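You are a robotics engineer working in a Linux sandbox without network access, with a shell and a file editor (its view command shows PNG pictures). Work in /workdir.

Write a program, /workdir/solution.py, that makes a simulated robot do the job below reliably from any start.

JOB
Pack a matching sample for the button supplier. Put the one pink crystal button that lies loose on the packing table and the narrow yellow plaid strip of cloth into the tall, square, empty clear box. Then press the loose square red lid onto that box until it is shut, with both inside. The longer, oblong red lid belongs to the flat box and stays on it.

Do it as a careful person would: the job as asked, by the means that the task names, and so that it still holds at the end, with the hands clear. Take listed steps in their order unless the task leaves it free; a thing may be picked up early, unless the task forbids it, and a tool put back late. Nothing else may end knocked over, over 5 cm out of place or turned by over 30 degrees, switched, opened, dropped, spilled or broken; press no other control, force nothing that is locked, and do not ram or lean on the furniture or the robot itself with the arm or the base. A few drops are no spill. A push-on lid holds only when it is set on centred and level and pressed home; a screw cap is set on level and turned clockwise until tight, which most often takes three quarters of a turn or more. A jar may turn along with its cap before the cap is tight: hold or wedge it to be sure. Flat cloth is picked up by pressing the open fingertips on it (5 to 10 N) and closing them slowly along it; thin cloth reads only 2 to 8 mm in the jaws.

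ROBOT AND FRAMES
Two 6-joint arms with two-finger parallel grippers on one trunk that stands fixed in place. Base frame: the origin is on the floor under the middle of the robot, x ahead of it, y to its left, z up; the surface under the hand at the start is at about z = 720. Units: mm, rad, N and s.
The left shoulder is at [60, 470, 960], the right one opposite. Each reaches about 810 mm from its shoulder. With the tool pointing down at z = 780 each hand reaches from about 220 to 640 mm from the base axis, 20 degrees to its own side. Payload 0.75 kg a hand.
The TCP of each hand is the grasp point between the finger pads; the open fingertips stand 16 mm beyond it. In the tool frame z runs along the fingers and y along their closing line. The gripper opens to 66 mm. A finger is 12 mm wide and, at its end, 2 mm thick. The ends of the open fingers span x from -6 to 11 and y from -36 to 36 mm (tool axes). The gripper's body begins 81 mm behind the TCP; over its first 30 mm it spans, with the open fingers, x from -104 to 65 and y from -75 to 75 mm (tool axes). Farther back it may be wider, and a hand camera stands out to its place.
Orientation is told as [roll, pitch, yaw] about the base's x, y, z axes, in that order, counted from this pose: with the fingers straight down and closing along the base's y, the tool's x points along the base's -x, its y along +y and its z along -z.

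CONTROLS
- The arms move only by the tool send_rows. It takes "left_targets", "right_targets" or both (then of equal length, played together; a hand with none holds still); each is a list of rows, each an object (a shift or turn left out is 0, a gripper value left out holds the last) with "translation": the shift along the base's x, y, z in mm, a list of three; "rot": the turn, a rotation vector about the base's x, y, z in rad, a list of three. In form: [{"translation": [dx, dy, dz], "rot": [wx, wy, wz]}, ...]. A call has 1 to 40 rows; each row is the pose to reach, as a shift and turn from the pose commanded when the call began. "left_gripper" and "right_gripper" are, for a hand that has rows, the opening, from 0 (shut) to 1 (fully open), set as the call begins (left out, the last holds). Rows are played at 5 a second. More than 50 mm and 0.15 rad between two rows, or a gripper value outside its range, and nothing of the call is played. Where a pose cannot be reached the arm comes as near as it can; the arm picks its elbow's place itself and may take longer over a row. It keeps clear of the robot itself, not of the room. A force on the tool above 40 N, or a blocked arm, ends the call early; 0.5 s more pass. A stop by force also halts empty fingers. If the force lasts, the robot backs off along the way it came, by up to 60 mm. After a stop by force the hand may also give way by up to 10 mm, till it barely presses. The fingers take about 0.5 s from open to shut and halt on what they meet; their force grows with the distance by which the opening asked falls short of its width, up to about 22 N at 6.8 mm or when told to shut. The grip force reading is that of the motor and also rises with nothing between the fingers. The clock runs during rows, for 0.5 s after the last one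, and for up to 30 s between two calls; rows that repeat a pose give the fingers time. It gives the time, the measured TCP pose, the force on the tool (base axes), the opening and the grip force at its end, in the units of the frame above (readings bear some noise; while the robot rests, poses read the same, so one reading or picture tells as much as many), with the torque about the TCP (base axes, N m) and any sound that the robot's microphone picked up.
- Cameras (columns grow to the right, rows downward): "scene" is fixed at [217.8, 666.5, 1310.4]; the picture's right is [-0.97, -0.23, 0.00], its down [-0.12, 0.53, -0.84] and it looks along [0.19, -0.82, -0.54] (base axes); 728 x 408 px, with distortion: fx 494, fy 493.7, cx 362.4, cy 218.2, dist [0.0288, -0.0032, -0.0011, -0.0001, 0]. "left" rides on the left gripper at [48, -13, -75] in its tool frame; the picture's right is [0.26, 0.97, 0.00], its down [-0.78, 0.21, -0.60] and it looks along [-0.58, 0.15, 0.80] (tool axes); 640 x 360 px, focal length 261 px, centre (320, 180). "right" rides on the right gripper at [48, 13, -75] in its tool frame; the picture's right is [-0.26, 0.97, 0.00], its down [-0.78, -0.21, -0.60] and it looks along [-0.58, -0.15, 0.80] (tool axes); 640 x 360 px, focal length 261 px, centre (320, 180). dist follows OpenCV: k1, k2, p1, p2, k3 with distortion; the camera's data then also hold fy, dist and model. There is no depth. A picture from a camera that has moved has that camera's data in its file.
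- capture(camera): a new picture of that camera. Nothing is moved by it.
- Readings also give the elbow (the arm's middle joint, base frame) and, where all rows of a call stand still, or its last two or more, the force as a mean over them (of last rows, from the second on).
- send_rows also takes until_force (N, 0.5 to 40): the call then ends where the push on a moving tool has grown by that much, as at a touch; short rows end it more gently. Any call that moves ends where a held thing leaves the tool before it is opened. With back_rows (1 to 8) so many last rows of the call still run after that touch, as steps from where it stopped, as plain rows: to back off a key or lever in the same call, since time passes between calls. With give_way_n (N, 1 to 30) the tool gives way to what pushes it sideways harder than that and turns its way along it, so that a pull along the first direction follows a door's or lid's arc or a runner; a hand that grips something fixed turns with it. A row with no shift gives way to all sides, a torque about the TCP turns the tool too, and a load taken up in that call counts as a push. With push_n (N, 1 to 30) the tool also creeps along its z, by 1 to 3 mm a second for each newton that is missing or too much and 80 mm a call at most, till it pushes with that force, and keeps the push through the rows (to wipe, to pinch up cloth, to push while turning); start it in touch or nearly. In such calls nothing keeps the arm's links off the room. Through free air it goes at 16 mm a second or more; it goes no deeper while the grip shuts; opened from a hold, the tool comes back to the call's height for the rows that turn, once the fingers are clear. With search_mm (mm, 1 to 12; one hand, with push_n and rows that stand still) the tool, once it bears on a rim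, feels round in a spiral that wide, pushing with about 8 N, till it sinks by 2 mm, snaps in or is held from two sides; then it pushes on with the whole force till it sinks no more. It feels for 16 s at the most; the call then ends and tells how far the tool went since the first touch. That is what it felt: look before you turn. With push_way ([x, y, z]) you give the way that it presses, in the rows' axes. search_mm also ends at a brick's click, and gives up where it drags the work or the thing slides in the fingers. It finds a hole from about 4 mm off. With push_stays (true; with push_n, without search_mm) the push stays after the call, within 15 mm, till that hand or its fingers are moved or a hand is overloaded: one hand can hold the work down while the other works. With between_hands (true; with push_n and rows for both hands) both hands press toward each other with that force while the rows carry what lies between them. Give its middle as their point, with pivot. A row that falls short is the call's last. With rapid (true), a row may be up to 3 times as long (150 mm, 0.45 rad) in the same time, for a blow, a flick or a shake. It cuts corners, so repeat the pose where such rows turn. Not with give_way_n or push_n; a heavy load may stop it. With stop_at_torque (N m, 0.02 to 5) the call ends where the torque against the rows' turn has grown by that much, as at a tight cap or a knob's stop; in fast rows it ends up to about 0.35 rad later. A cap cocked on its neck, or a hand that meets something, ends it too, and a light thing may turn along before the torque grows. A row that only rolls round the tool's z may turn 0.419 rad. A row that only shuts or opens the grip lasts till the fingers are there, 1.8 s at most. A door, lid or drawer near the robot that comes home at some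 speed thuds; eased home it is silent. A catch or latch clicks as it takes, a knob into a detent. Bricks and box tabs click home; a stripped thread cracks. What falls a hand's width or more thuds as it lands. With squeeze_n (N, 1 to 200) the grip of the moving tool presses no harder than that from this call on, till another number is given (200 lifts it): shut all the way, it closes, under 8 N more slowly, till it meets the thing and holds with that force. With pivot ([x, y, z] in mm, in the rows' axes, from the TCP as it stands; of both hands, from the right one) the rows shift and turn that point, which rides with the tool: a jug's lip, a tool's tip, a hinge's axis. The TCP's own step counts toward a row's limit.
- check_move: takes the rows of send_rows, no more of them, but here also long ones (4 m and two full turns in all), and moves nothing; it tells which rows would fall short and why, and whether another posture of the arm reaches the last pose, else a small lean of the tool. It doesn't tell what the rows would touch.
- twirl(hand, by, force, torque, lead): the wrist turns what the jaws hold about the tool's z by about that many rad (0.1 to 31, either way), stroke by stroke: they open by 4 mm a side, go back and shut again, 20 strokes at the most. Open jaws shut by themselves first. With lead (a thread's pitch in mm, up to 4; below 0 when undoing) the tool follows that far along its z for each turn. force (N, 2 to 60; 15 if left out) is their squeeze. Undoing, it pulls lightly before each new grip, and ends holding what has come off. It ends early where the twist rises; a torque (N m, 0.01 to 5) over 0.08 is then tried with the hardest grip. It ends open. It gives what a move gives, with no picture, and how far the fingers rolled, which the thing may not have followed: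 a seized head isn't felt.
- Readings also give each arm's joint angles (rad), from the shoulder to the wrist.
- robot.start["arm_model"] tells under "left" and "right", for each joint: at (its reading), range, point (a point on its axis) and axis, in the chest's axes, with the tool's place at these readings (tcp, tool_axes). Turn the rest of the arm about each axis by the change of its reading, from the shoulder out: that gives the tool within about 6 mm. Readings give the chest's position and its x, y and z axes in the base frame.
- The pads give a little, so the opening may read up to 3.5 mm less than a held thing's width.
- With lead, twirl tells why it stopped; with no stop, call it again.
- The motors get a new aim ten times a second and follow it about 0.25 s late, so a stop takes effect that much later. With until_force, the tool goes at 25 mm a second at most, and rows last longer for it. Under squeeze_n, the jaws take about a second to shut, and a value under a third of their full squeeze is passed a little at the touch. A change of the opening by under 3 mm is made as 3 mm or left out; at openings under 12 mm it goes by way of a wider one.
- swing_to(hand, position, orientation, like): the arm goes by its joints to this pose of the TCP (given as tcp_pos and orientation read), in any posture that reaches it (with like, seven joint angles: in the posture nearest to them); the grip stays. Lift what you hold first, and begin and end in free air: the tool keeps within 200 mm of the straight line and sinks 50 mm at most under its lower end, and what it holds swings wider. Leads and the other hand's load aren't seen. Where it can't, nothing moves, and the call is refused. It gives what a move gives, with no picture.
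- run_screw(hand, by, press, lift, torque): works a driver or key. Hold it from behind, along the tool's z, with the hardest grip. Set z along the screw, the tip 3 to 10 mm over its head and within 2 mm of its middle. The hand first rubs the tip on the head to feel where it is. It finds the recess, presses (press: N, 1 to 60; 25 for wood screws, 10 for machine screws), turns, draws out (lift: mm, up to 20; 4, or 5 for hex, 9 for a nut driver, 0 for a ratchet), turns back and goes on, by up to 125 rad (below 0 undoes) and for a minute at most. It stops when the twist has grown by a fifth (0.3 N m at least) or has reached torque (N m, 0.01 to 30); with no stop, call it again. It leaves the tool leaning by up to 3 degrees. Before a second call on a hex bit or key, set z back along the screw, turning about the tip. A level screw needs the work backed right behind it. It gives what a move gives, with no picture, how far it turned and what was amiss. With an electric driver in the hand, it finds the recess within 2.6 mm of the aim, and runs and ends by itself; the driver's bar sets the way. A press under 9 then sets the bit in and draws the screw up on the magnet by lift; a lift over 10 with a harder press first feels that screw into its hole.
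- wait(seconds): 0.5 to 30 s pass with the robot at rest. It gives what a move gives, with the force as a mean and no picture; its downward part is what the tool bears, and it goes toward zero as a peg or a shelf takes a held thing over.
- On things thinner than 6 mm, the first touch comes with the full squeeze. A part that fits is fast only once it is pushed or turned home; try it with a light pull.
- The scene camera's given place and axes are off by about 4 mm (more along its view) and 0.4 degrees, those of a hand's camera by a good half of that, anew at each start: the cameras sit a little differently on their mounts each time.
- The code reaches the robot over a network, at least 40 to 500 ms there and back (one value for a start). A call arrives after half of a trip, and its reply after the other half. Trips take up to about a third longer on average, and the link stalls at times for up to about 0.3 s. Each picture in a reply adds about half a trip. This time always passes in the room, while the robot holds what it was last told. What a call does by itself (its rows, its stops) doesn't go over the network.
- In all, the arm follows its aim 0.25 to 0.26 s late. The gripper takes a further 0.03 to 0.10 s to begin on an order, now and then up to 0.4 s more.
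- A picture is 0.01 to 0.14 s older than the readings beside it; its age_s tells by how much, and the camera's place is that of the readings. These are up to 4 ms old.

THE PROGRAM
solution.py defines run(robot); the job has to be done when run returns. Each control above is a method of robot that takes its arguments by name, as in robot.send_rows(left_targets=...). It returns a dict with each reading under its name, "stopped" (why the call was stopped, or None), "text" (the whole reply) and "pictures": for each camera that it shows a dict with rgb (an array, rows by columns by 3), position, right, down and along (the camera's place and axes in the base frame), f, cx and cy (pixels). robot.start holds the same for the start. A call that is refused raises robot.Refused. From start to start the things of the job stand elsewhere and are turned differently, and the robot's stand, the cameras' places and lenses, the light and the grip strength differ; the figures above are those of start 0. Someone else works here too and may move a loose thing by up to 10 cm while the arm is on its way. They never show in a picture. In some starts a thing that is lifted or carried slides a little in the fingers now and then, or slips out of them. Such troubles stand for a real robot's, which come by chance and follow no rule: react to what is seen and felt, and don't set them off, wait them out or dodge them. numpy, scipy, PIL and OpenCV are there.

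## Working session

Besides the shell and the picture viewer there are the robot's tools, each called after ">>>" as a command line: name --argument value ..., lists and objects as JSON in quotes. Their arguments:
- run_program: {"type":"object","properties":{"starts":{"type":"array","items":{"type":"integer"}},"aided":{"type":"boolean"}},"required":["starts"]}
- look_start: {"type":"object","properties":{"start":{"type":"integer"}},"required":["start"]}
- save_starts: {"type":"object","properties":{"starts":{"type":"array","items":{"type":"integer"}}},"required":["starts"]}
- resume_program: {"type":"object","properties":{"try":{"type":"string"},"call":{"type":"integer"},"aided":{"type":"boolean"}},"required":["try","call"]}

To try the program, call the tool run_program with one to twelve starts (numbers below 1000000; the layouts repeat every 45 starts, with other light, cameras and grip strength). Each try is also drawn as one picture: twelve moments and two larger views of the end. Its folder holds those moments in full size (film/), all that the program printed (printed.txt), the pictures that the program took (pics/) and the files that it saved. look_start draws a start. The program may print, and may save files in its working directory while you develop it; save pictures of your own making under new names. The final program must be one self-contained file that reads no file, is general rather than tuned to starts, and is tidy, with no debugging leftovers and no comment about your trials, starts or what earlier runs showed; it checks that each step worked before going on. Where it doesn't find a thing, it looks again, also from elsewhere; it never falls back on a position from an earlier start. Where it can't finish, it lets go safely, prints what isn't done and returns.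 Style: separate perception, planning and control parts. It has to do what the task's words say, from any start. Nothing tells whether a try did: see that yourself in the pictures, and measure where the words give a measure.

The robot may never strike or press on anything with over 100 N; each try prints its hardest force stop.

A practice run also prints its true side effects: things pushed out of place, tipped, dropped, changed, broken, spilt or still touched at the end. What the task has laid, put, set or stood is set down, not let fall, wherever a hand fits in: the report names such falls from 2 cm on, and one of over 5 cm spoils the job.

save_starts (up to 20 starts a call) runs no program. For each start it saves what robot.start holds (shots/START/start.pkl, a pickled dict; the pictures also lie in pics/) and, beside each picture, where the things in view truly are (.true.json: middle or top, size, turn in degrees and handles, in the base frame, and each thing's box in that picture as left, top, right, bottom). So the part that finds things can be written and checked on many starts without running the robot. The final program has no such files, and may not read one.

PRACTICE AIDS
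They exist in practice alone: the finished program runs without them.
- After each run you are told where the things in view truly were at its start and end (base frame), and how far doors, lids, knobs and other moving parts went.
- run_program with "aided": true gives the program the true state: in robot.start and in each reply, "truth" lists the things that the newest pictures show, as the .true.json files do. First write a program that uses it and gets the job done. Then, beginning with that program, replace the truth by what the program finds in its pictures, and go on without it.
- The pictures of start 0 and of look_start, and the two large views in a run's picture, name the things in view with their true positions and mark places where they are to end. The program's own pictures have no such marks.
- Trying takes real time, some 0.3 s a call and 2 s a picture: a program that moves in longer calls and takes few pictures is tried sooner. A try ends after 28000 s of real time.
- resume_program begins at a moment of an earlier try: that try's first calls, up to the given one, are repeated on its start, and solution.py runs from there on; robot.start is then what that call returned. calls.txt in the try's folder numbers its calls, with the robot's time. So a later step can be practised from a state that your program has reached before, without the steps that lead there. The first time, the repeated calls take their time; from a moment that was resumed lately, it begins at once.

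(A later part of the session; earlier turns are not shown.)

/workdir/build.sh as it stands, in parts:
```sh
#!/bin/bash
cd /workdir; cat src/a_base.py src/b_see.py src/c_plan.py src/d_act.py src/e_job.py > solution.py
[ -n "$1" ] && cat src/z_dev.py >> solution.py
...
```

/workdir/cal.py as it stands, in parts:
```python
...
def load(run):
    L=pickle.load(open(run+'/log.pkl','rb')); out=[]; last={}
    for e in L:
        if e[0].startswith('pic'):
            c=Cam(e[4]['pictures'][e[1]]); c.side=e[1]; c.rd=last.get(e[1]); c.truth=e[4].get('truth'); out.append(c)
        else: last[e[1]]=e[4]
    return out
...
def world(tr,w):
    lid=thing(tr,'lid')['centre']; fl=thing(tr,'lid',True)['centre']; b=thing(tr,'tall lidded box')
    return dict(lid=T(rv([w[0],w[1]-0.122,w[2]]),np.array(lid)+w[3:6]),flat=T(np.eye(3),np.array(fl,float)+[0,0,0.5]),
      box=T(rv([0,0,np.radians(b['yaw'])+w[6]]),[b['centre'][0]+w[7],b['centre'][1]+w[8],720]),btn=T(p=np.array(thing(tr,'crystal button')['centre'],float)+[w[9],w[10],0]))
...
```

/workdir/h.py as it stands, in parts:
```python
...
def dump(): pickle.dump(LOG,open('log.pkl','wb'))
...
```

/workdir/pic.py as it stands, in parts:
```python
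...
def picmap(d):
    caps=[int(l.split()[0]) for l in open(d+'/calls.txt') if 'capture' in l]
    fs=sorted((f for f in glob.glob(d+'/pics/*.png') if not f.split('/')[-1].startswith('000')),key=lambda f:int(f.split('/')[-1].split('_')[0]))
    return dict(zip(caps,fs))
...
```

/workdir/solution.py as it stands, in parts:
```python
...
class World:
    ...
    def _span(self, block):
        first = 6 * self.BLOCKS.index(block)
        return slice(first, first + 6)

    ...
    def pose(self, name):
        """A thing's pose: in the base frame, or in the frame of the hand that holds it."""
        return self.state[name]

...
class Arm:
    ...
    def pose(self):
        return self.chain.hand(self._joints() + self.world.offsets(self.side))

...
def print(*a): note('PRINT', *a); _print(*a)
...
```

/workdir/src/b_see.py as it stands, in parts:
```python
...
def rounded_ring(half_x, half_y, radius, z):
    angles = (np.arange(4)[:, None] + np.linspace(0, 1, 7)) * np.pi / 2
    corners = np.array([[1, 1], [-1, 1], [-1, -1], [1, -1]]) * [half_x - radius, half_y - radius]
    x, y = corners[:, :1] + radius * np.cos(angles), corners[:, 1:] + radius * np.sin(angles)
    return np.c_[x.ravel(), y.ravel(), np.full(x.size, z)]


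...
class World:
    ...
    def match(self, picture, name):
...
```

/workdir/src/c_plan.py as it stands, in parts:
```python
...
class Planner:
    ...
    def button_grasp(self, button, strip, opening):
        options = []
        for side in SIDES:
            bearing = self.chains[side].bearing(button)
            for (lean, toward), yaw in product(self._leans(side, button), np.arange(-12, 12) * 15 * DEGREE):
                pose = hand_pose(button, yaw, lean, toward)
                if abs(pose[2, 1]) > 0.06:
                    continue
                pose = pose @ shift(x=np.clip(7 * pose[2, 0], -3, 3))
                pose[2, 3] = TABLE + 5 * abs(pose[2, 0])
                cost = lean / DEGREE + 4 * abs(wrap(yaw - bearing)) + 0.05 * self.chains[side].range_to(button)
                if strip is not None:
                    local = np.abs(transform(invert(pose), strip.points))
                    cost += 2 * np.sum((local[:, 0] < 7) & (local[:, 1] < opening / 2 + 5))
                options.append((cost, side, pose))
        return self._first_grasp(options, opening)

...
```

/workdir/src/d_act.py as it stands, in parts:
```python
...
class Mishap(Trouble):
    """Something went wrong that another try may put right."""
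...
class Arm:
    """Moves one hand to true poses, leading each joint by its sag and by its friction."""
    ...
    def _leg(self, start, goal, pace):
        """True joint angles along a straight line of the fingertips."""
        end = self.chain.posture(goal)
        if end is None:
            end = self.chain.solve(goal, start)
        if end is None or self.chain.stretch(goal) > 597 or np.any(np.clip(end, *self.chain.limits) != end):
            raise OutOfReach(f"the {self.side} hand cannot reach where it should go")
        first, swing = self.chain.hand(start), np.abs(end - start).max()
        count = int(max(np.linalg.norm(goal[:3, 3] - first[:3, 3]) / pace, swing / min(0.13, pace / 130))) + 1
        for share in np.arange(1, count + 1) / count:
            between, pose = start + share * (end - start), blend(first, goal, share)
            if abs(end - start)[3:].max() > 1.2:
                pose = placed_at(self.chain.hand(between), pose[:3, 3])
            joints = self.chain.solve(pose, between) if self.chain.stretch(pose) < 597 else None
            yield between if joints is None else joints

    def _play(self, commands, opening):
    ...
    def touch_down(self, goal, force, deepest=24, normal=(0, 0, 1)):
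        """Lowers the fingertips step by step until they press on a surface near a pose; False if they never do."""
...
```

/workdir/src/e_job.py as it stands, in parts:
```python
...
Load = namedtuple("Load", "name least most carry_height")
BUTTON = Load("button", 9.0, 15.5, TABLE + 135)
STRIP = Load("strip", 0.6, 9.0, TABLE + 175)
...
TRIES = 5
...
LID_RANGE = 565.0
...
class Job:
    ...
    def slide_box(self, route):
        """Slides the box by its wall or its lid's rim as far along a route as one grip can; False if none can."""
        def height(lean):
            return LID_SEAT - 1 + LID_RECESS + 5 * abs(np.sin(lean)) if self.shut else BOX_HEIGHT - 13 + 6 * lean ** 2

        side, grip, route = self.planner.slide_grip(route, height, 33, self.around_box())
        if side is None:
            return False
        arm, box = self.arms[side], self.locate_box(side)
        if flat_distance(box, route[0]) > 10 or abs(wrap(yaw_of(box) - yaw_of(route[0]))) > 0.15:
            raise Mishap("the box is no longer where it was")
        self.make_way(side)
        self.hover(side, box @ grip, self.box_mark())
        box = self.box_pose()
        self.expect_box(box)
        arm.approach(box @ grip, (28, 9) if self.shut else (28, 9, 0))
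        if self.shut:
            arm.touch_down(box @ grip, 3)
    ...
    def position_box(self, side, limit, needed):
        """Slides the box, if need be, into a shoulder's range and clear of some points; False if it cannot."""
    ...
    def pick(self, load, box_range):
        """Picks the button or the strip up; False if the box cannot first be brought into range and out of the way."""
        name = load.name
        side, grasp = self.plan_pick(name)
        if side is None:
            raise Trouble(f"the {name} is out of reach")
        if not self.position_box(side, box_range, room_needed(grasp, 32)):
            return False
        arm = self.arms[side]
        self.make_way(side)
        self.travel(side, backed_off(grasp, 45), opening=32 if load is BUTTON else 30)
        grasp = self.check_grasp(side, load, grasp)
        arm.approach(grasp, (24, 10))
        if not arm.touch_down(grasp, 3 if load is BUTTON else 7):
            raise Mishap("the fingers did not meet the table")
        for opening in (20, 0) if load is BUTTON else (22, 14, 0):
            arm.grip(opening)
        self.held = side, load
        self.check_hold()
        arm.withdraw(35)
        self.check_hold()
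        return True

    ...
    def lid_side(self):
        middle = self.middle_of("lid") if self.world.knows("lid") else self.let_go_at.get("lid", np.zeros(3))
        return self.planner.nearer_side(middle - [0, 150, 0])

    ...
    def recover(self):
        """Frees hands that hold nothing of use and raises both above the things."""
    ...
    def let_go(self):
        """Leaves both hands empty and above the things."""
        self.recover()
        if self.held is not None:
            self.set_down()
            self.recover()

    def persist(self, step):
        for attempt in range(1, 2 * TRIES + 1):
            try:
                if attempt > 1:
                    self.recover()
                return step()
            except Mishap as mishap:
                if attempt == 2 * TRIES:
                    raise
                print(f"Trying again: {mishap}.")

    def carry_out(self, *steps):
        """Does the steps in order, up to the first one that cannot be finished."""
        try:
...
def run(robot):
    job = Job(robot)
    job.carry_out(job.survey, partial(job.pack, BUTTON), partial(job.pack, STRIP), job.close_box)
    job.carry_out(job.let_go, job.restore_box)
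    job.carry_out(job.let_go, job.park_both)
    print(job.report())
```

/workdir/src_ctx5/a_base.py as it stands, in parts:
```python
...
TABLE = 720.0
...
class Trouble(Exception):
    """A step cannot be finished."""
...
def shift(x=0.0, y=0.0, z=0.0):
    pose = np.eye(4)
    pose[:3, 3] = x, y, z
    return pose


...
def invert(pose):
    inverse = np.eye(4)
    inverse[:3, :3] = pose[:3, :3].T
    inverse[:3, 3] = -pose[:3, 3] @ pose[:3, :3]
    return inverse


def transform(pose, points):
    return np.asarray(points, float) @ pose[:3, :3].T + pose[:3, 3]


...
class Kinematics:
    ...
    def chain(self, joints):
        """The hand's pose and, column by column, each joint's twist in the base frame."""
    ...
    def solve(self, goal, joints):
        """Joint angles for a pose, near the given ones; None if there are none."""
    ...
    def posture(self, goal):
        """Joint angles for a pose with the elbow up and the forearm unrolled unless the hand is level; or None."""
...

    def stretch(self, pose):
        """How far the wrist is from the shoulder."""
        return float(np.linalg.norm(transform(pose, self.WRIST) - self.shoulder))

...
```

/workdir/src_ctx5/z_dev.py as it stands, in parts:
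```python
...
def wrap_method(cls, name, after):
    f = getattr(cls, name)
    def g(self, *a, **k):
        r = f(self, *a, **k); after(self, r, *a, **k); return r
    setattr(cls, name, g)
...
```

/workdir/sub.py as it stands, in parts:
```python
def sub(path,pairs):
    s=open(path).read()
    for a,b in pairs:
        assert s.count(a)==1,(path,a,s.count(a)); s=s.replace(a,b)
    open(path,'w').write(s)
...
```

```bash
cd /workdir && grep -n -B14 -A12 "passed its limit" runs/035_start36/events.txt | sed -E 's/ +/ /g' | cut -c1-170 | head -40; echo; grep -n -B14 -A26 "missed the box" runs/035_start35/events.txt | sed -E 's/ +/ /g' | cut -c1-210
```

```text
72- grip l 0 -> 6.6
73- mv #59 l [444.8 151.1 802.6] miss [ 1.9 -0.9 1.9] op 6.6 F [15.9, -15.3, -5.7] str 476 touch
74- mv #60 l [444.8 151.1 797.6] miss [ 1.8 -1.5 5.9] op 6.6 F [3.7, -3.5, 8.4] str 475 touch
75- grip l 28 -> 28.4
76- mv #62 l [433.4 144.5 846.3] miss [ 0.9 -0.2 1.5] op 28.4 F [-0.7, 2.3, -10.1] str 477 
77- mv #63 l [412.3 127.7 960.7] miss [ 0. -2. 0.8] op 66.0 F [-16.3, 16.6, -7.4] str 542 
78- see #64 left box:0.97/0.28/0 lid:0.97/0.38/0 obl:1.00/0.54/0 box[466.7 98.5 720. ] y22 t0.0 T[466.0, 102.0, 766.0] y-67.0 t0 lid[ 395.8 -134.8 790.4] y-0 t6.7 T[397.0
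79- mv #65 l [249.6 104. 855. ] miss [-0.9 2.8 1.6] op 32.0 F [4.0, -3.0, 5.1] str 474 
80- mv #66 l [223.3 104. 762.6] miss [ 1. -0.4 -2.4] op 32.0 F [4.3, -4.3, 6.0] str 451 
81- see #67 left lid:- obl:- box:-
82- mv #68 l [216.5 103.9 743.8] miss [0.9 1.1 2.1] op 32.0 F [4.2, -4.3, 6.1] str 447 
83- mv #69 l [210.3 103.9 731.2] miss [-4.1 0.3 0.3] op 32.0 F [0.0, -1.3, 5.5] str 445 
84- mv #73 l [205.9 103.9 722.2] miss [1.4 0. 2.1] op 31.7 F [0.8, 1.8, 11.7] str 443 touch
85- grip l 20 -> 19.8
86: !! None stopped in row 1 (left hand): the force on the tool passed its limit at 40 N (the readings are from after the stop); the commanded pose is now the measured on
87:PRINT Trying again: the left hand was stopped: stopped in row 1 (left hand): the force on the tool passed its limit at 40 N (the readings are from after the stop); the
88-== recover #76 t=121.4
89- grip l 24 -> 24.4
90- mv #78 l [224.4 103.6 759.6] miss [ 0.3 2.3 -2.6] op 24.4 F [-3.7, 3.0, -9.7] str 450 
91- mv #79 l [224.7 105.9 855. ] miss [ 1.1 -1.3 0.7] op 24.4 F [-1.3, 2.5, -10.0] str 459 
92-== pack #79 t=126.9 button
93- mv #80 l [169.2 155. 912.2] miss [-1.8 -2.5 2.5] op 66.0 F [5.7, -14.4, 0.0] str 378 
94- see #81 left lid:1.00/1.00/0 obl:0.97/0.97/1 box:- lid[ 395.7 -135. 790.4] y-0 t6.8 T[397.0, -130.0, 791.0] y-90.0 t7
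95- sight button left [238. 123.3 722.6] [239.0, 126.0, 723.0]
96-== pick #81 t=130.2 button
97-== position_box #81 t=130.2 left
98- mv #82 l [255.1 123.6 855. ] miss [-2.1 3.1 -0.7] op 32.0 F [-10.1, 14.3, -1.1] str 435 
99- mv #83 l [244.7 123.6 765.2] miss [ 1.3 -0.1 1.1] op 32.0 F [3.0, -3.2, 5.3] str 416 

59- see #49 left lid:1.00/0.40/0 obl:- box:0.98/0.57/0 box[507.7 93.1 720. ] y70 t0.0 T[510.0, 86.0, 766.0] y69.0 t0 lid[445.7 -74.4 790.3] y0 t6.8 T[447.0, -80.0, 791.0] y-90.0 t7
60- sight button left [480. 200.1 722.6] [483.0, 193.0, 723.0]
61-== pick #49 t=73.4 button
62-== position_box #49 t=73.4 left
63-== slide_box #49 t=73.4
64- mv #50 l [452.3 120.7 960.4] miss [-0.6 -1. -1. ] op 66.0 F [-19.4, 18.7, -7.5] str 573 
65- see #51 left lid:0.95/0.53/0 obl:1.00/0.80/0 box:0.99/0.99/0 box[507.8 93.3 720. ] y70 t0.0 T[510.0, 86.0, 766.0] y69.0 t0 lid[445.6 -74.2 790.2] y0 t6.8 T[447.0, -80.0, 791.0] y-90.0 t7
66- mv #52 l [456.1 112.2 845. ] miss [-0.5 0.3 1.3] op 33.0 F [3.2, -2.5, 5.9] str 541 
67- see #53 left lid:- obl:- box:1.00/0.37/0
68- mv #54 l [456.1 112.2 828. ] miss [-0.9 1.3 -3.8] op 33.0 F [5.1, -6.0, 3.8] str 538 
69- mv #55 l [456.1 112.2 809. ] miss [ 0.5 -0.5 3.7] op 33.0 F [2.3, -2.5, 5.4] str 536 
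70- mv #56 l [456.1 112.2 800. ] miss [ 0.5 0.2 -0.9] op 33.0 F [2.1, -2.9, 5.4] str 535 
71- grip l 17 -> 17.0
72- grip l 0 -> 0.0
73:PRINT Trying again: the fingers missed the box's edge.
74-== recover #58 t=87.5
75- grip l 24 -> 24.0
76- mv #60 l [455.9 113.8 836.7] miss [-0.2 -0.2 -0.1] op 24.0 F [-1.2, 0.1, -8.5] str 538 
77- mv #61 l [455.7 113.6 855. ] miss [ 0.2 -0.2 0.8] op 24.0 F [-1.2, 0.3, -9.5] str 542 
78-== pack #61 t=91.8 button
79- mv #62 l [421.5 220.4 911.8] miss [ 3. -2.3 1.4] op 65.8 F [13.7, -10.1, -2.5] str 475 
80- see #63 left box:1.00/0.37/0 lid:1.00/0.45/0 obl:-
81- sight button left [480.3 200.4 722.6] [483.0, 193.0, 723.0]
82-== pick #63 t=95.7 button
83-== position_box #63 t=95.7 left
84-== slide_box #63 t=95.7
85- mv #64 l [452.4 120.9 960.4] miss [-1.8 0.5 -1.8] op 65.8 F [-19.9, 18.8, -6.7] str 573 
86- see #65 left lid:1.00/0.56/0 obl:1.00/0.80/0 box:0.15/0.15/15 lid[445.6 -74.2 790.2] y0 t6.8 T[447.0, -80.0, 791.0] y-90.0 t7
87- find box left True box:1.00/0.60/0 box:1.00/0.60/0 box:1.00/0.60/0 box:1.00/0.60/0 [448.3 134. 720.1]
88-PRINT Trying again: the box is no longer where it was.
89-== recover #65 t=98.3
90-== pack #65 t=98.3 button
91- mv #66 l [421.9 220.6 911.8] miss [-0.1 -0.9 1.2] op 65.8 F [15.2, -11.3, -0.1] str 476 
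92- see #67 left lid:1.00/0.42/0 obl:- box:1.00/0.82/0 box[448.3 133.9 720. ] y75 t0.0 T[451.0, 127.0, 766.0] y74.0 t0 lid[445.7 -74.4 790.3] y0 t6.8 T[447.0, -80.0, 791.0] y-90.0 t7
93- sight button left [480. 199.8 722.6] [483.0, 193.0, 723.0]
94-== pick #67 t=101.1 button
95-== position_box #67 t=101.1 left
96-== slide_box #67 t=101.1
97- mv #68 l [393.3 162.3 960.5] miss [ 0.3 0.5 -0.7] op 65.8 F [-12.4, 12.9, -5.7] str 508 
98- see #69 left lid:- obl:1.00/0.86/0 box:1.00/0.98/0 box[448.2 133.9 720. ] y75 t0.0 T[451.0, 127.0, 766.0] y74.0 t0
99- mv #70 l [395.2 148.5 845. ] miss [-0.7 0.3 1.3] op 32.8 F [2.9, -2.2, 5.7] str 473 
```

```bash
cd /workdir; cat pic.py; python3 pic.py 035_start40 1 68 86
```

```text
# python3 pic.py RUN scale call1 call2 ... -> v/a.png (raw pictures of these capture calls)
import sys,glob,cv2,numpy as np
def picmap(d):
    caps=[int(l.split()[0]) for l in open(d+'/calls.txt') if 'capture' in l]
    fs=sorted((f for f in glob.glob(d+'/pics/*.png') if not f.split('/')[-1].startswith('000')),key=lambda f:int(f.split('/')[-1].split('_')[0]))
    return dict(zip(caps,fs))
if __name__=='__main__':
    d=sorted(glob.glob(f'runs/{sys.argv[1]}*'))[0]; m=picmap(d); s=float(sys.argv[2]); ims=[]
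    for c in sys.argv[3:]:
        im=cv2.resize(cv2.imread(m[int(c)]),(int(640*s),int(360*s)),interpolation=cv2.INTER_CUBIC); cv2.putText(im,c,(5,20),0,.6,(0,255,255),2); ims.append(im)
    cols=max(1,min(len(ims),int(1600/(640*s)))); ims+=[ims[0]*0]*(-len(ims)%cols)
    cv2.imwrite('v/a.png',np.vstack([np.hstack(ims[i:i+cols]) for i in range(0,len(ims),cols)]))
```

View /workdir/v/a.png

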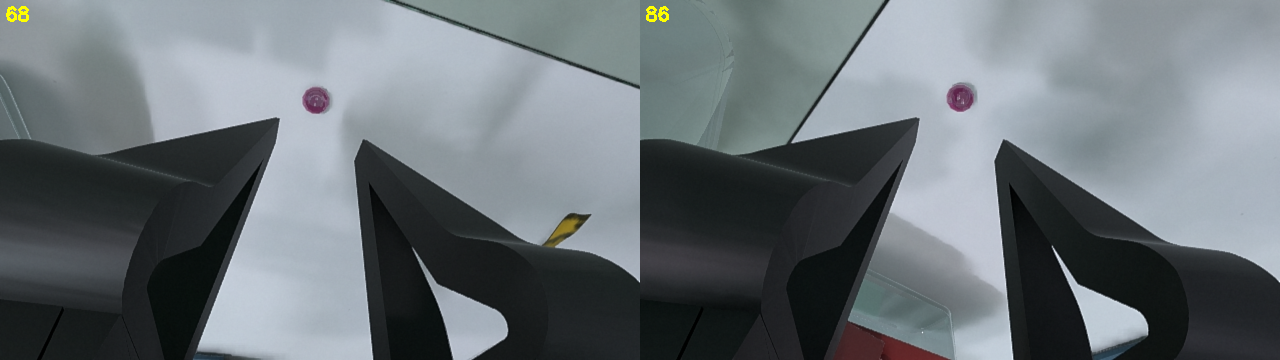

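```bash
cd /workdir && cat > t50.py <<'E'
# replay up to first button hover; print tip residuals with given and estimated mounts
import sys,pickle,os,glob,re
def one(run_dir):
    log=pickle.load(open(run_dir+'/log.pkl','rb')); G={}
    exec(open(run_dir+'/solution.py').read(),G); cv2=G['cv2']; np=G['np']
    from pic import picmap
    PM=picmap(run_dir)
    def fat(rep,i):
        rep=dict(rep); rep['pictures']={k:{**v,'rgb':cv2.imread(PM[i] if i else f'{run_dir}/pics/000_{k}.png')[...,::-1].copy()} for k,v in rep.get('pictures',{}).items()}; return rep
    class Done(BaseException): pass
    class Fake:
        class Refused(Exception): pass
        def __init__(s): s.i=0; s.start=fat(log[0][2],0)
        def nxt(s,kind):
            s.i+=1
            if s.i>=len(log) or log[s.i][0]!=kind: raise Done()
            s.last=fat(log[s.i][2],s.i); return s.last
        def send_rows(s,**k): return s.nxt('send')
        def capture(s,**k): return s.nxt('cap')
    F=Fake(); out=[]; given={}
    def after(j,r,camera,**k):
        if camera=='scene': return
        if not given:
            W=G['World'](F.start,j.chains,{s:np.array(F.start[s+'_joint angles'])[G['Kinematics'].JOINTS] for s in G['SIDES']}); given.update({s:W.pose(s) for s in G['SIDES']})
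        sp=j.world._span(camera)
        out.append(dict(call=F.i,file=PM[F.i],side=camera,op=j.link.reading[camera+'_opening'],given=given[camera],est=j.world.pose(camera),sd=np.sqrt(np.diag(j.world.covariance[sp,sp])),f=r[0].focal,c=r[0].centre,white=j.link.white[camera],held=j.held is not None))
        if len([o for o in out if o['op']<40])>=3: raise Done()
    G['wrap_method'](G['Job'],'observe',after)
    os.makedirs('/tmp/rp',exist_ok=True); os.chdir('/tmp/rp')
    try: G['run'](F)
    except Done: pass
    os.chdir('/workdir'); return out
R={}
for d in sorted(glob.glob('/workdir/runs/'+sys.argv[1])):
    if os.path.exists(d+'/log.pkl'): R[d.split('/')[-1]]=one(d)
pickle.dump(R,open(f'/workdir/tips_{sys.argv[2]}.pkl','wb')); print({k:len(v) for k,v in R.items()})
E
export OMP_NUM_THREADS=1 OPENBLAS_NUM_THREADS=1; (python3 t50.py '03[35]_*' a & python3 t50.py '03[12]_*' b; wait) 2>&1 | tail -5 | cut -c1-600
```

```text
Trying again: the box is no longer where it was.
Trying again: the box is no longer where it was.
Trying again: the box is no longer where it was.
Trying again: the box is no longer where it was.
{'031_start10': 32, '031_start12': 36, '031_start14': 28, '031_start15': 32, '031_start17': 31, '031_start20': 26, '032_start12': 30, '032_start21': 31, '032_start22': 30, '032_start23': 35, '032_start24': 30, '032_start25': 30}
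```

```bash
cd /workdir && cat > t51.py <<'E'
import pickle,cv2,numpy as np
exec(open('src/a_base.py').read())
np.set_printoptions(suppress=True,precision=1,linewidth=200)
R={**pickle.load(open('tips_a.pkl','rb')),**pickle.load(open('tips_b.pkl','rb'))}
tiles=[]
for k,v in list(R.items())[:8]:
    row=[]
    for o in [o for o in v if o['op']<40 and o['side']=='left'][:1]+[o for o in v if o['op']>60 and o['side']=='left'][-1:]+[o for o in v if o['op']>60 and o['side']=='right'][-1:]:
        im=cv2.imread(o['file'])
        for sg in (-1,1):
            P=lambda m,x:(lambda p:p[:2]/p[2]*o['f']+o['c'])(transform(invert(m),[x,sg*o['op']/2,0]))
            c=np.round(P(o['given'],-5)).astype(int); t=cv2.resize(im[c[1]-15:c[1]+25,c[0]-20:c[0]+20],None,fx=5,fy=5,interpolation=cv2.INTER_CUBIC)
            for m,col in ((o['given'],(0,0,255)),(o['est'],(0,255,0))):
                for x in (-5,5): cv2.circle(t,tuple(((P(m,x)-c+[20,15]+.5)*5).astype(int)),2,col,-1)
            row.append(t)
    tiles.append(np.hstack(row))
cv2.imwrite('v/a.png',np.vstack(tiles[:6]))
E
python3 t51.py
```

```text
(no output)
```

View /workdir/v/a.png

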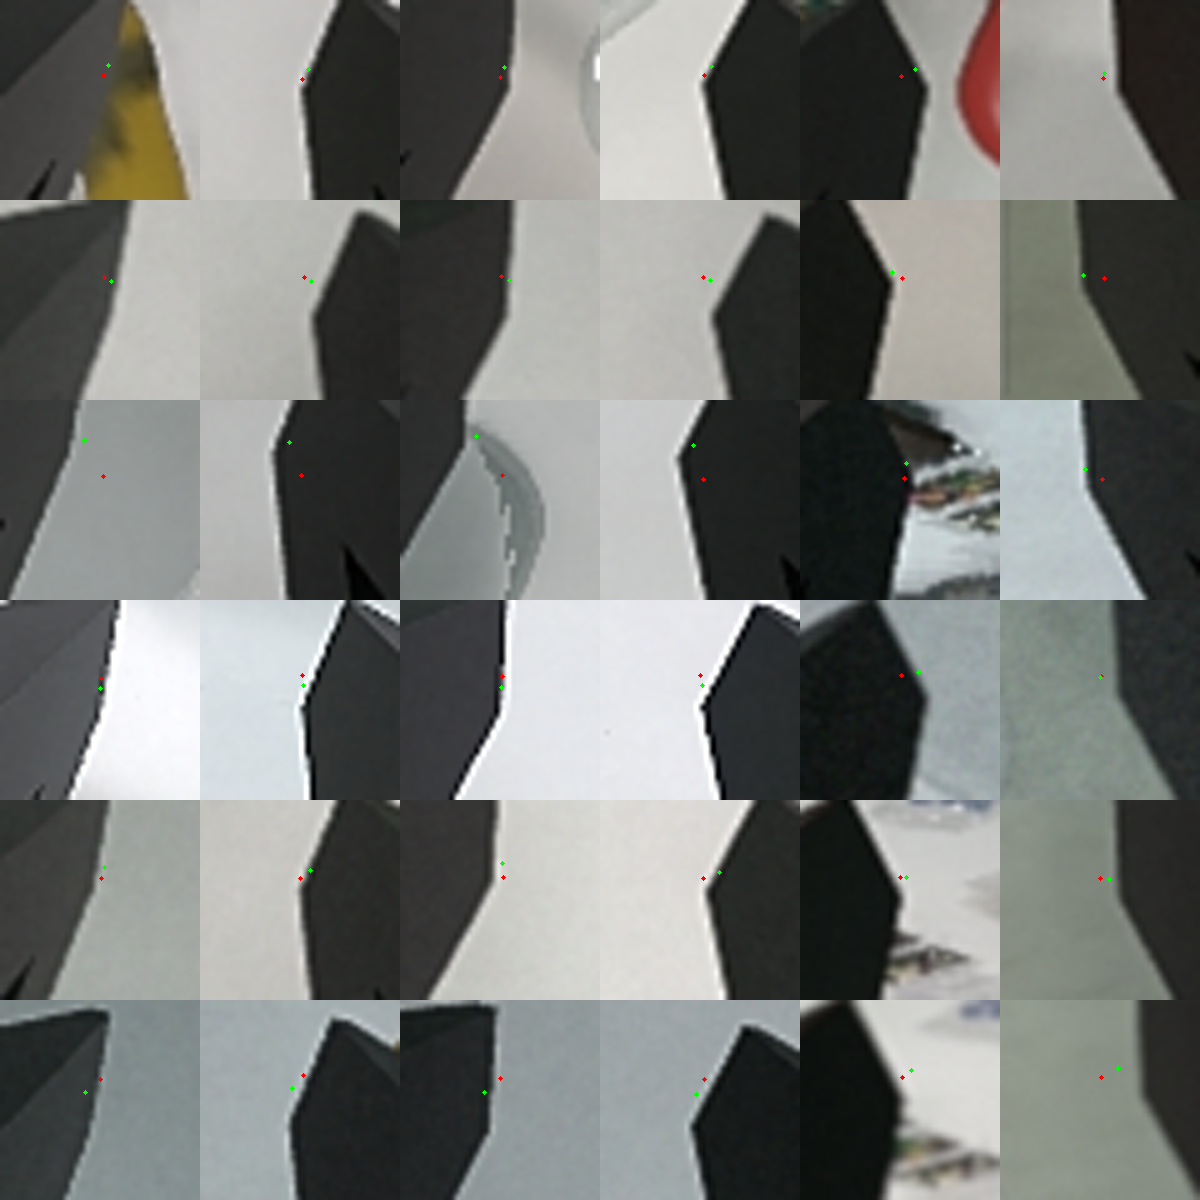

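```bash
cd /workdir && cat > t52.py <<'E'
import pickle,glob,sys,re,numpy as np
np.set_printoptions(suppress=True,precision=1,linewidth=200)
for d in sorted(glob.glob('runs/'+sys.argv[1])):
    try: L=pickle.load(open(d+'/log.pkl','rb'))
    except Exception: continue
    for i,(k,kw,r) in enumerate(L):
        if k!='send': continue
        s='left' if 'left_targets' in kw else 'right'
        if abs((kw.get(s+'_gripper') or 0)*66-20)<.01 and i+2<len(L):
            z0=L[i-1][2][s+'_tcp_pos']; ori=np.degrees(r[s+'_orientation'])
            print(d[5:],i,s[0],'xy',np.round(z0[:2]),'ori',np.round(ori),'dz',np.array([L[j][2][s+'_tcp_pos'][2]-z0[2] for j in (i-3,i-2,i,i+1)]),'Fz',np.array([L[j][2][s+'_force'][2] for j in (i-3,i-2,i-1,i,i+1)]),'op',[L[j][2][s+'_opening'] for j in (i,i+1,i+2)])
E
python3 t52.py '03[1-5]_*' | sed -E 's/ +/ /g'
```

```text
031_start10 52 l xy [346. 347.] ori [ -0. -4. -28.] dz [0.5 0. 0.1 0. ] Fz [ 7.1 14.4 11.8 9. 13.1] op [20.4, 12.6, 12.6]
031_start12 75 l xy [238. 181.] ori [ 1. 10. -1.] dz [ 0.1 0. -0.3 -0.3] Fz [12.5 20.3 15.3 14.6 15.1] op [22.1, 12.2, 12.2]
031_start14 65 l xy [280. 154.] ori [ 1. 1. -55.] dz [2.1 1. 0. 0.1] Fz [ 6.7 6.2 10.1 9.1 9.1] op [20.0, 12.2, 12.2]
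031_start15 52 l xy [333. 198.] ori [ 1. 1. -48.] dz [ 0. 0. -0.1 -0.1] Fz [10.5 15.8 12.6 12.9 13.1] op [20.3, 12.5, 12.5]
031_start17 71 l xy [458. 173.] ori [ -3. 2. -25.] dz [0.7 0. 0. 0. ] Fz [ 5.9 8.2 10.5 12.4 11.9] op [19.5, 12.3, 12.3]
031_start20 73 l xy [320. 101.] ori [ 3. 1. -60.] dz [2.6 0.4 0. 0. ] Fz [ 5.2 6. 11.3 11.8 11. ] op [21.6, 12.4, 12.4]
032_start12 71 l xy [239. 180.] ori [ 0. 11. -1.] dz [0.2 0.1 0.1 0.1] Fz [ 4.8 13.6 9.3 9.1 9.1] op [21.1, 12.5, 12.5]
032_start21 61 l xy [395. 300.] ori [ -1. -1. -25.] dz [0.1 0. 0.3 0.2] Fz [ 9.5 14.9 12.2 11.5 12.2] op [20.2, 12.6, 12.6]
032_start22 72 l xy [406. 152.] ori [ 1. -1. -17.] dz [0.1 0. 0. 0. ] Fz [ 9.5 13.6 11.8 12. 11.9] op [21.1, 12.5, 12.5]
032_start23 102 l xy [402. 224.] ori [ 1. -2. -27.] dz [ 0. 0. -0.1 -0.1] Fz [ 8.1 11.6 10.6 8.4 9.1] op [19.7, 12.4, 12.4]
032_start24 71 l xy [291. 242.] ori [ 1. -0. -44.] dz [ 0.2 0. -0.1 -0.1] Fz [ 7.7 13.7 15.8 9.5 9.9] op [20.1, 12.7, 12.7]
032_start25 72 l xy [310. 195.] ori [ -2. 2. -38.] dz [ 0. 0. 0. -0.3] Fz [11.1 18.2 15.4 13. 12.2] op [20.3, 12.5, 12.5]
033_start21 61 l xy [395. 301.] ori [ -1. -1. -25.] dz [0.1 0. 0.1 0.1] Fz [12.2 18.2 14.1 13. 10.9] op [20.4, 12.6, 12.6]
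033_start23 87 l xy [404. 223.] ori [ 1. -1. -30.] dz [0. 0. 0. 0.1] Fz [ 9.6 12.7 11.5 9. 7.3] op [20.2, 12.2, 12.2]
033_start26 76 l xy [320. 122.] ori [ 1. 3. -63.] dz [ 0. 0. -0.2 -0.2] Fz [ 7.5 12.1 10.4 8.6 10. ] op [20.0, 12.5, 12.5]
033_start27 76 l xy [414. 124.] ori [ -1. -1. -43.] dz [1.8 0. 0. 0.2] Fz [5.8 7.7 9.4 9.6 8.7] op [20.1, 12.5, 12.5]
033_start28 83 l xy [344. 203.] ori [ -2. -1. -45.] dz [ 0. 0. 0. -0.1] Fz [ 9.5 14.9 13.7 13.1 12.6] op [19.2, 11.9, 11.9]
033_start31 76 l xy [210. 115.] ori [ -0. -18. -179.] dz [ 0. 0. -0.3 -0.3] Fz [ 9. 11.9 11. 8.6 9.5] op [20.5, 12.2, 12.2]
033_start32 76 l xy [392. 111.] ori [ 1. -3. -46.] dz [ 0.1 0. -0.2 0. ] Fz [10.5 13.1 13.1 11.1 10.4] op [19.8, 12.2, 12.2]
035_start33 75 l xy [390. 76.] ori [ -3. -2. -44.] dz [ 1.4 0. -0.1 0.3] Fz [ 6.7 5.7 9.9 10.8 7.9] op [20.5, 12.2, 4.2]
035_start33 95 l xy [408. 95.] ori [ -3. -3. -29.] dz [2.6 0.1 0.1 0.2] Fz [ 6.2 7.8 10.1 9.4 9.4] op [20.1, 12.5, 12.5]
035_start34 61 l xy [257. 283.] ori [ -1. 1. -27.] dz [0.1 0. 0.1 0. ] Fz [12.7 18.8 11.2 8.8 7.9] op [20.3, 12.6, 12.6]
035_start35 95 l xy [484. 188.] ori [ -2. -2. -28.] dz [0.1 0. 0.1 0.2] Fz [12.7 14.6 13.1 12.7 12.1] op [19.9, 12.1, 12.1]
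035_start36 75 l xy [218. 111.] ori [ 3. 25. 1.] dz [0.2 0.1 0. 0. ] Fz [ 7.7 11.7 12.4 11. 0.2] op [19.8, 1.7, 24.4]
035_start36 91 l xy [246. 129.] ori [ 0. 10. -15.] dz [2.2 0. 0.1 0.1] Fz [ 3.4 8.4 12.1 14.3 13.2] op [21.4, 12.5, 12.5]
035_start40 76 l xy [412. 68.] ori [-1. 3. 1.] dz [ 0.2 0. -0.1 -0.1] Fz [5.3 7.6 8.7 9.8 9.7] op [20.9, 0.8, 25.5]
035_start40 94 l xy [412. 68.] ori [ -3. 1. -59.] dz [ 1. 0.3 -0.1 0. ] Fz [ 5.1 4.4 10.4 11.8 10.4] op [21.3, 12.5, 12.5]
035_start42 79 l xy [399. 160.] ori [ 0. 1. -60.] dz [0.1 0.1 0.2 0.2] Fz [11.3 15.5 14.1 12.5 10.7] op [20.6, 12.0, 12.0]
035_start44 61 l xy [341. 200.] ori [ -1. 0. -41.] dz [0.1 0. 0. 0. ] Fz [10.4 17.9 14. 11.7 14.6] op [20.5, 12.4, 12.4]
```

```bash
cd /workdir && cat > t53.py <<'E'
import pickle,glob,sys,re,numpy as np
from scipy.spatial.transform import Rotation as Ro
np.set_printoptions(suppress=True,precision=1,linewidth=200)
rows=[]
for d in sorted(glob.glob('runs/0[23]*')):
    try: L=pickle.load(open(d+'/log.pkl','rb')); ev=open(d+'/events.txt').read().split('\n')
    except Exception: continue
    for n,l in enumerate(ev):
        if re.match(r'\s+grip . (20|22) ->',l) and 'touch' in ev[n-1]:
            m=re.match(r'\s+mv #(\d+) (.) \[(.*?)\] miss \[(.*?)\]',ev[n-1]); i=int(m.group(1)); s={'l':'left','r':'right'}[m.group(2)]
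            z=float(m.group(3).split()[2])+float(m.group(4).split()[2])
            if z>740: continue
            # lean from the approach moves
            pts=[np.array(re.match(r'\s+mv #(\d+) (.) \[(.*?)\]',e).group(3).split(),float) for e in ev[n-14:n] if e.startswith('  mv') and 'touch' not in e]
            ax=pts[-1]-pts[-2]; ax/=np.linalg.norm(ax)
            R=Ro.from_euler('xyz',L[i][2][s+'_orientation']).as_matrix()@np.diag([-1,1,-1]); x=R[:,0]-ax*(R[:,0]@ax); x/=np.linalg.norm(x)
            rows.append((round(np.degrees(np.arcsin(x[2]))),round(z-720,1),d[5:],l.split()[2],L[i][2][s+'_force'][2]))
up=[r[1] for r in rows if abs(r[0])<3]; print('upright',len(up),np.mean(up),np.std(up))
for r in sorted(rows):
    if abs(r[0])>=3: print(r)
E
python3 t53.py
```

```text
upright 65 1.1753846153846153 1.4755474362711591
(-20, 2.3, '025_start7', '22', 15.8)
(-18, -0.2, '025_start30', '20', 10.3)
(-18, 0.8, '033_start31', '20', 11.9)
(-18, 4.0, '025_start39', '20', 18.6)
(-10, 0.0, '025_start30', '20', 15.3)
(-10, 1.1, '025_start7', '20', 9.6)
(10, 0.0, '031_start12', '20', 20.3)
(10, 2.8, '032_start12', '20', 13.6)
(10, 2.8, '035_start36', '20', 12.1)
(10, 3.1, '033_start26', '22', 13.7)
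(26, 4.3, '035_start36', '20', 11.7)
```

```bash
cd /workdir && cat > t54.py <<'E'
import pickle,glob,sys,re,numpy as np
for d in sorted(glob.glob('runs/0[23]*')):
    try: L=pickle.load(open(d+'/log.pkl','rb'))
    except Exception: continue
    out=[]; cur={}
    for i,(k,kw,r) in enumerate(L):
        if k!='send': continue
        s='left' if 'left_targets' in kw else 'right'; g=kw.get(s+'_gripper'); z=r[s+'_tcp_pos'][2]
        if g==0 and r[s+'_opening']>0.5 and s not in cur: cur[s]=dict(t=r['time_s'],op=r[s+'_opening'],f=r[s+'_finger_force'],z=z,zmax=z,lost=None)
        elif s in cur:
            c=cur[s]; c['zmax']=max(c['zmax'],z)
            if c['lost'] is None and (r['stopped'] and 'left the' in r['stopped'] or r[s+'_opening']<c['op']*.3) : c['lost']=r['time_s']-c['t']
            if g:
                if c['zmax']-c['z']>15 or c['lost']: out.append(f"{s[0]}{c['op']:.0f}/{c['f']:.0f}N:"+(f"LOST{c['lost']:.0f}" if c['lost'] else f"{r['time_s']-c['t']:.0f}"))
                del cur[s]
    print(d[5:],*out)
E
python3 t54.py
```

```text
022_start0 l12/22N:16 l2/22N:20 r11/22N:22
022_start1 l12/32N:18 l2/33N:18 r11/33N:LOST12 r11/33N:21
022_start11 l12/33N:17 l2/33N:18 r11/33N:23
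022_start37 l12/33N:20 l2/33N:20 r11/32N:26
023_start16 l12/22N:18 l2/22N:19 r11/22N:LOST12
023_start29 l12/33N:18 l2/33N:19 r11/33N:24
023_start30
023_start38 l12/23N:19 l2/23N:21 r11/23N:24
023_start39 l12/34N:LOST13 l2/33N:21 r11/33N:27
023_start41 l12/21N:22 l2/21N:24 r11/21N:32
023_start43 l12/24N:17 l2/24N:19 r11/24N:LOST12 r11/25N:19
023_start6 l13/23N:19 l2/23N:21 r11/23N:29
025_start11 l12/33N:18 l2/33N:19 r11/34N:20
025_start2 l12/34N:17 l2/13N:18 r11/33N:18
025_start30 l12/32N:LOST11 l12/32N:22 l2/32N:24 r11/32N:24
025_start39 l12/33N:20 l2/33N:21 r11/33N:LOST10 r11/33N:36
025_start7 l12/33N:17 l2/33N:18 r11/33N:LOST7
026_start13 r11/25N:28
027_start13 r11/25N:174
028_start13 r11/25N:29 l2/25N:20 l2/26N:35 r11/25N:31
029_start3 r11/33N:10
029_start4 r11/20N:LOST9 r2/20N:117
029_start5 r11/29N:9 l11/28N:LOST2 l11/28N:28
029_start8 r11/32N:8 r11/33N:17
030_start10 r11/31N:9 r11/31N:24
030_start3 r11/33N:10 r11/33N:22
030_start4 r11/20N:12 r11/20N:LOST6 r3/20N:7 r2/20N:LOST16
030_start9 r11/31N:9 r11/31N:23
031_start10 l13/31N:18 l2/31N:19 r11/31N:LOST4 r11/31N:LOST9 l11/32N:20
031_start12 l12/33N:20 l2/33N:21
031_start14 l12/30N:19 l2/30N:22 r11/30N:22
031_start15 l12/33N:18 l2/33N:18 r11/33N:21
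031_start17 l12/32N:17 l2/33N:18 r11/33N:18
031_start20 l12/33N:18 l2/33N:19 r11/32N:20
032_start12 l12/33N:20 l2/34N:22 r11/33N:22
032_start21 l13/29N:103
032_start22 l12/30N:19 l2/30N:22 r11/30N:21
032_start23 l12/33N:20 l2/33N:21
032_start24 l13/23N:20 l2/23N:21 r11/23N:24
032_start25 l12/33N:21 l2/33N:22 r11/33N:22
033_start21 l13/29N:20 l2/30N:20 r11/29N:24
033_start23 l12/33N:20 l2/32N:21 r11/33N:22
033_start26 l12/22N:18 l2/22N:18 r11/22N:20
033_start27 l12/32N:18 l2/33N:20 r11/33N:21
033_start28 l12/33N:18 l2/33N:19 r11/34N:20
033_start31 l12/33N:20 l2/32N:21 r11/33N:21
033_start32 l12/27N:16 l2/27N:19 r11/27N:19
033_start33
035_start33 l12/31N:4 l12/31N:20 l2/31N:22 r11/31N:22
035_start34 l13/23N:19 l2/23N:19 r11/22N:20
035_start35 l12/26N:18 l2/26N:20 r11/26N:23
035_start36 l12/33N:18 l2/33N:18 r11/33N:22
035_start40 l12/31N:18 l2/31N:20 r11/31N:LOST7 r11/31N:LOST5 r11/31N:LOST12 r2/31N:24
035_start42 l12/32N:18 l2/11N:20 r11/34N:20
035_start44 l12/22N:20 l2/22N:22 r11/22N:24
```

```bash
cd /workdir && cat > /tmp/q.py <<'E'
import sys; sys.argv=['x','035_start40','246']
src=open('/workdir/t42.py').read().split("wrap_method(Planner")[0]
exec(src)
_leg=Arm._leg
def leg(s,start,goal,pace):
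    try: yield from _leg(s,start,goal,pace)
    except OutOfReach:
        _print('OOR',goal[:3,3],goal[:3,2]*100,goal[:3,0]*100,'start',start*100,'post',s.chain.posture(goal),'solve',s.chain.solve(goal,start)*100,s.chain.stretch(goal),s.chain.limits*100); raise Done()
Arm._leg=leg
os.chdir('/tmp/rp')
try: run(F)
except Done: pass
E
python3 /tmp/q.py 2>&1 | tail -4 | cut -c1-500; cat src/y_drop.py; python3 pic.py 035_start40 1 226 232
```

```text
Trying again: the right hand was stopped: stopped in row 11 (right hand): the held thing left the tool; the commanded pose is now the measured one.
Trying again: the right hand was stopped: stopped in row 23 (right hand): the held thing left the tool; the commanded pose is now the measured one.
OOR [ 428.2  -63.5 1000. ] [ 53.5 -28.1 -79.7] [48.1 87.6  1.4] start [ 107.4   67.1  112.6  -66.3  138.2 -299. ] post None solve [ 107.4   63.4   92.   -64.9  157.7 -314. ] 566.7870869063689 [[-305.4 -181.5    3.5 -305.4 -183.3 -305.4]
 [ 305.4  122.2  310.7  305.4  219.9  305.4]]

# ---- practice only: skip the packing and let the lid fall once, to rehearse the recovery
def _nopack(job, load): job.packed.add(load.name)
Job.pack = _nopack
_pick_lid = Job.pick_lid
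def _dropping(job):
    global LID
    _pick_lid(job)
    if getattr(job, 'dropped', False): return
    job.dropped = True
    if MODE == 'upside':
        keep, LID = LID, Load('lid', 1.2, 14.0, TABLE + 135)
        try: job.turn_lid_over(); job.set_down()
        finally: LID = keep
        raise Mishap('turned over on purpose')
    side = job.held[0]; arm = job.arms[side]; rng = np.random.default_rng(int(abs(job.link.robot.start['left_tcp_pos'][2] * 10 + job.link.robot.start['right_tcp_pos'][0] * 100)) + SEED)
    inhand = job.world.pose('lid'); box = job.box_pose(); here = arm.pose(); centre = (here @ inhand)[:3, 3]
    for _ in range(500):
        share = rng.uniform(0.2, 0.8); spot = centre * (1 - share) + share * box[:3, 3] + rng.normal(0, 35, 3); spot[2] = TABLE + 130; tilt = rng.uniform(5, 60) * DEGREE
        hand = turn(z=rng.uniform(0, 6.28)) @ invert(inhand); out = np.r_[hand[:2, 3], 0] / np.linalg.norm(hand[:2, 3])
        hand = shift(*spot) @ turn(*np.cross(out, [0, 0, tilt])) @ hand
        hand[2, 3] += max(0, TABLE + 100 - transform(hand @ inhand, SHAPES['lid'].hull)[:, 2].min())
        if job.planner.fits(side, hand, 30, job.planner.obstacles('box', 'oblong lid'), 20): break
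    else: note('no drop pose'); return
    note('DROP', hand[:3, 3], tilt / DEGREE)
    job.travel(side, job.planner.eased(side, placed_at(here, [*here[:2, 3] - [30, 0], TABLE + 200])), pace=20); job.travel(side, hand, pace=20)
    arm.grip(30); arm.move(job.planner.eased(side, shift(z=30) @ hand))
    raise Mishap('dropped on purpose')
Job.pick_lid = _dropping
```

View /workdir/v/a.png

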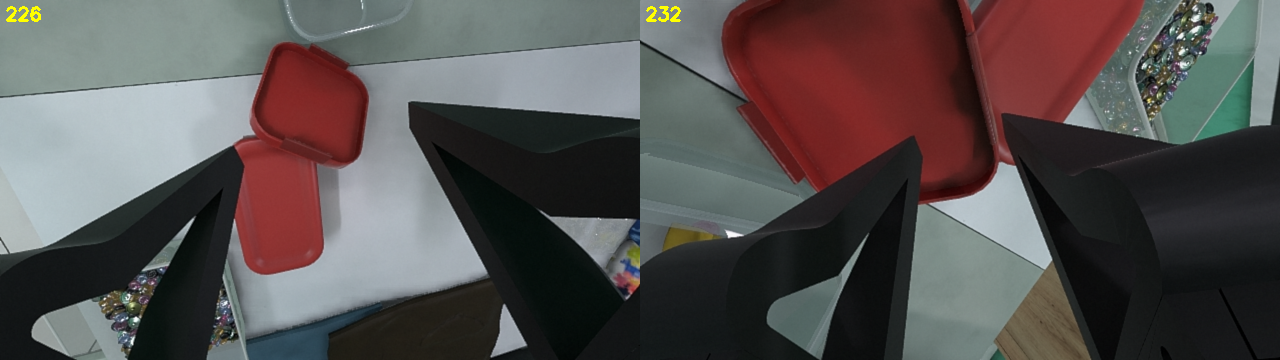

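```bash
cd /workdir && cat > /tmp/e.py <<'E'
from sub import *
sub('src/a_base.py',[
('''    def stretch(self, pose):
''','''    def within_range(self, joints):
        return np.clip(joints, self.limits[0] + 0.04, self.limits[1] - 0.04)

    def stretch(self, pose):
'''),
])
sub('src/d_act.py',[
('''        if end is None or self.chain.stretch(goal) > 597 or np.any(np.clip(end, *self.chain.limits) != end):
''','''        if end is None or self.chain.stretch(goal) > 597 or np.abs(self.chain.within_range(end) - end).max() > 0.35:
'''),
('''            yield between if joints is None else joints
''','''            yield self.chain.within_range(between if joints is None else joints)
'''),
])
sub('src/c_plan.py',[
('pose = pose @ shift(x=np.clip(7 * pose[2, 0], -3, 3))','pose = pose @ shift(x=1.5 + np.clip(14 * pose[2, 0], -4, 4))'),
])
sub('src/e_job.py',[
('BUTTON = Load("button", 9.0, 15.5, TABLE + 135)','BUTTON = Load("button", 2.8, 15.5, TABLE + 135)'),
('''        if not arm.touch_down(grasp, 3 if load is BUTTON else 7):
''','''        if not arm.touch_down(grasp, 7):
'''),
('''        for opening in (20, 0) if load is BUTTON else (22, 14, 0):
''','''        for opening in (20, 10, 0) if load is BUTTON else (22, 14, 0):
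'''),
('''        if side is None:
            raise Trouble("the lid cannot be grasped where it lies")
''','''        if side is None:
            self.position_box(self.lid_side(), LID_RANGE + 50, transform(self.world.pose("lid"), rounded_ring(125, 125, 90, 0)))
            raise Mishap("the lid cannot be grasped where it lies")
'''),
('''    def persist(self, step):
        for attempt in range(1, 2 * TRIES + 1):
            try:
                if attempt > 1:
                    self.recover()
                return step()
            except Mishap as mishap:
                if attempt == 2 * TRIES:
                    raise
                print(f"Trying again: {mishap}.")
''','''    def persist(self, step):
        """Tries a step until it works; a grip from which the way is out of reach is given up for a new one."""
        mishap = None
        for _ in range(2 * TRIES):
            try:
                if mishap is not None:
                    print(f"Trying again: {mishap}.")
                    self.let_go() if isinstance(mishap, OutOfReach) else self.recover()
                return step()
            except (Mishap, ValueError, cv2.error) as error:
                mishap = error
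        raise Trouble(mishap)
'''),
])
E
python3 /tmp/e.py && ./build.sh dev && grep -n "" runs/035_start40/calls.txt | sed -n 244,248p | cut -c1-120
```

```text
2030 solution.py
244:244 394.1 s send_rows
245:245 396.9 s send_rows
246:246 400.7 s send_rows
247:247 409.6 s send_rows
248:248 411.4 s send_rows
```

>>> resume_program --try "035_start40" --call 224 --aided true

```text
start 40: the program ran to its end; ended at 362 s after 0 calls; force stops 0; side effects: lidded tub was pushed out of place; picture: runs/036_start40/film.png
truly, at the start (base frame, mm): crystal button middle [405.0, 64.0, 723.0], turned -1.0 degrees; tall lidded box middle [518.0, 89.0, 766.0], turned -82.0 degrees; plaid strip middle [476.0, 247.0, 721.0], its own corners [[433.0, 273.0, 721.0], [466.0, 204.0, 724.0], [501.0, 218.0, 721.0], [495.0, 254.0, 721.0]], 100% lying open; lid middle [447.0, -130.0, 791.0], turned -90.0 degrees; lid middle [490.0, -120.0, 779.0], turned 0.0 degrees; flat button box middle [490.0, -120.0, 750.0], turned 0.0 degrees
truly, at the end (base frame, mm): crystal button middle [277.0, -25.0, 727.0], turned -21.0 degrees; tall lidded box middle [275.0, -28.0, 766.0], turned -82.0 degrees; plaid strip middle [259.0, -29.0, 731.0], its own corners [[232.0, -43.0, 725.0], [229.0, -34.0, 732.0], [264.0, -45.0, 725.0], [282.0, -23.0, 735.0]], 91% lying open; lid middle [395.0, -56.0, 764.0], turned -30.0 degrees; lid middle [503.0, -113.0, 779.0], turned 0.0 degrees; flat button box middle [503.0, -113.0, 750.0], turned 0.0 degrees; narrow zip bag of seven lilac buttons middle [554.0, 438.0, 735.0], its own corners [[507.0, 461.0, 730.0], [510.0, 409.0, 729.0], [603.0, 414.0, 738.0], [599.0, 467.0, 739.0]], 100% lying open; narrow zip bag of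 eight lilac buttons middle [550.0, 492.0, 734.0], its own corners [[597.0, 468.0, 728.0], [594.0, 521.0, 729.0], [502.0, 516.0, 738.0], [505.0, 463.0, 737.0]], 100% lying open; narrow zip bag of lilac buttons and one blue middle [558.0, 438.0, 727.0], its own corners [[606.0, 414.0, 729.0], [603.0, 467.0, 729.0], [510.0, 462.0, 726.0], [513.0, 409.0, 725.0]], 100% lying open; oblong tub middle [552.0, 492.0, 745.0], turned -87.0 degrees; narrow zip bag of blue buttons middle [553.0, 492.0, 727.0], its own corners [[505.0, 516.0, 729.0], [508.0, 463.0, 729.0], [601.0, 469.0, 726.0], [598.0, 521.0, 726.0]], 100% lying open; narrow zip bag of lilac buttons and one teal middle [552.0, 547.0, 734.0], its own corners [[505.0, 571.0, 729.0], [508.0, 519.0, 730.0], [601.0, 524.0, 737.0], [597.0, 577.0, 737.0]], 100% lying open; narrow zip bag of blue and lilac buttons middle [551.0, 547.0, 727.0], its own corners [[599.0, 523.0, 730.0], [596.0, 576.0, 728.0], [503.0, 571.0, 726.0], [506.0, 518.0, 726.0]], 100% lying open; narrow zip bag middle [631.0, 375.0, 722.0], its own corners [[591.0, 405.0, 721.0], [587.0, 350.0, 722.0], [667.0, 345.0, 723.0], [671.0, 400.0, 721.0]], 100% lying open
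Traceback (most recent call last):
  File "solution.py", line 2025, in run
    try: _run(Spy(robot))
         ~~~~^^^^^^^^^^^^
  File "solution.py", line 1968, in run
    job = Job(robot)
  File "solution.py", line 1309, in __init__
    self.world = World(robot.start, self.chains, self.link.joints())
                 ~~~~~^^^^^^^^^^^^^^^^^^^^^^^^^^^^^^^^^^^^^^^^^^^^^^
  File "solution.py", line 515, in __init__
    data = start["pictures"][camera]
           ~~~~~~~~~~~~~~~~~^^^^^^^^
KeyError: 'left'
```

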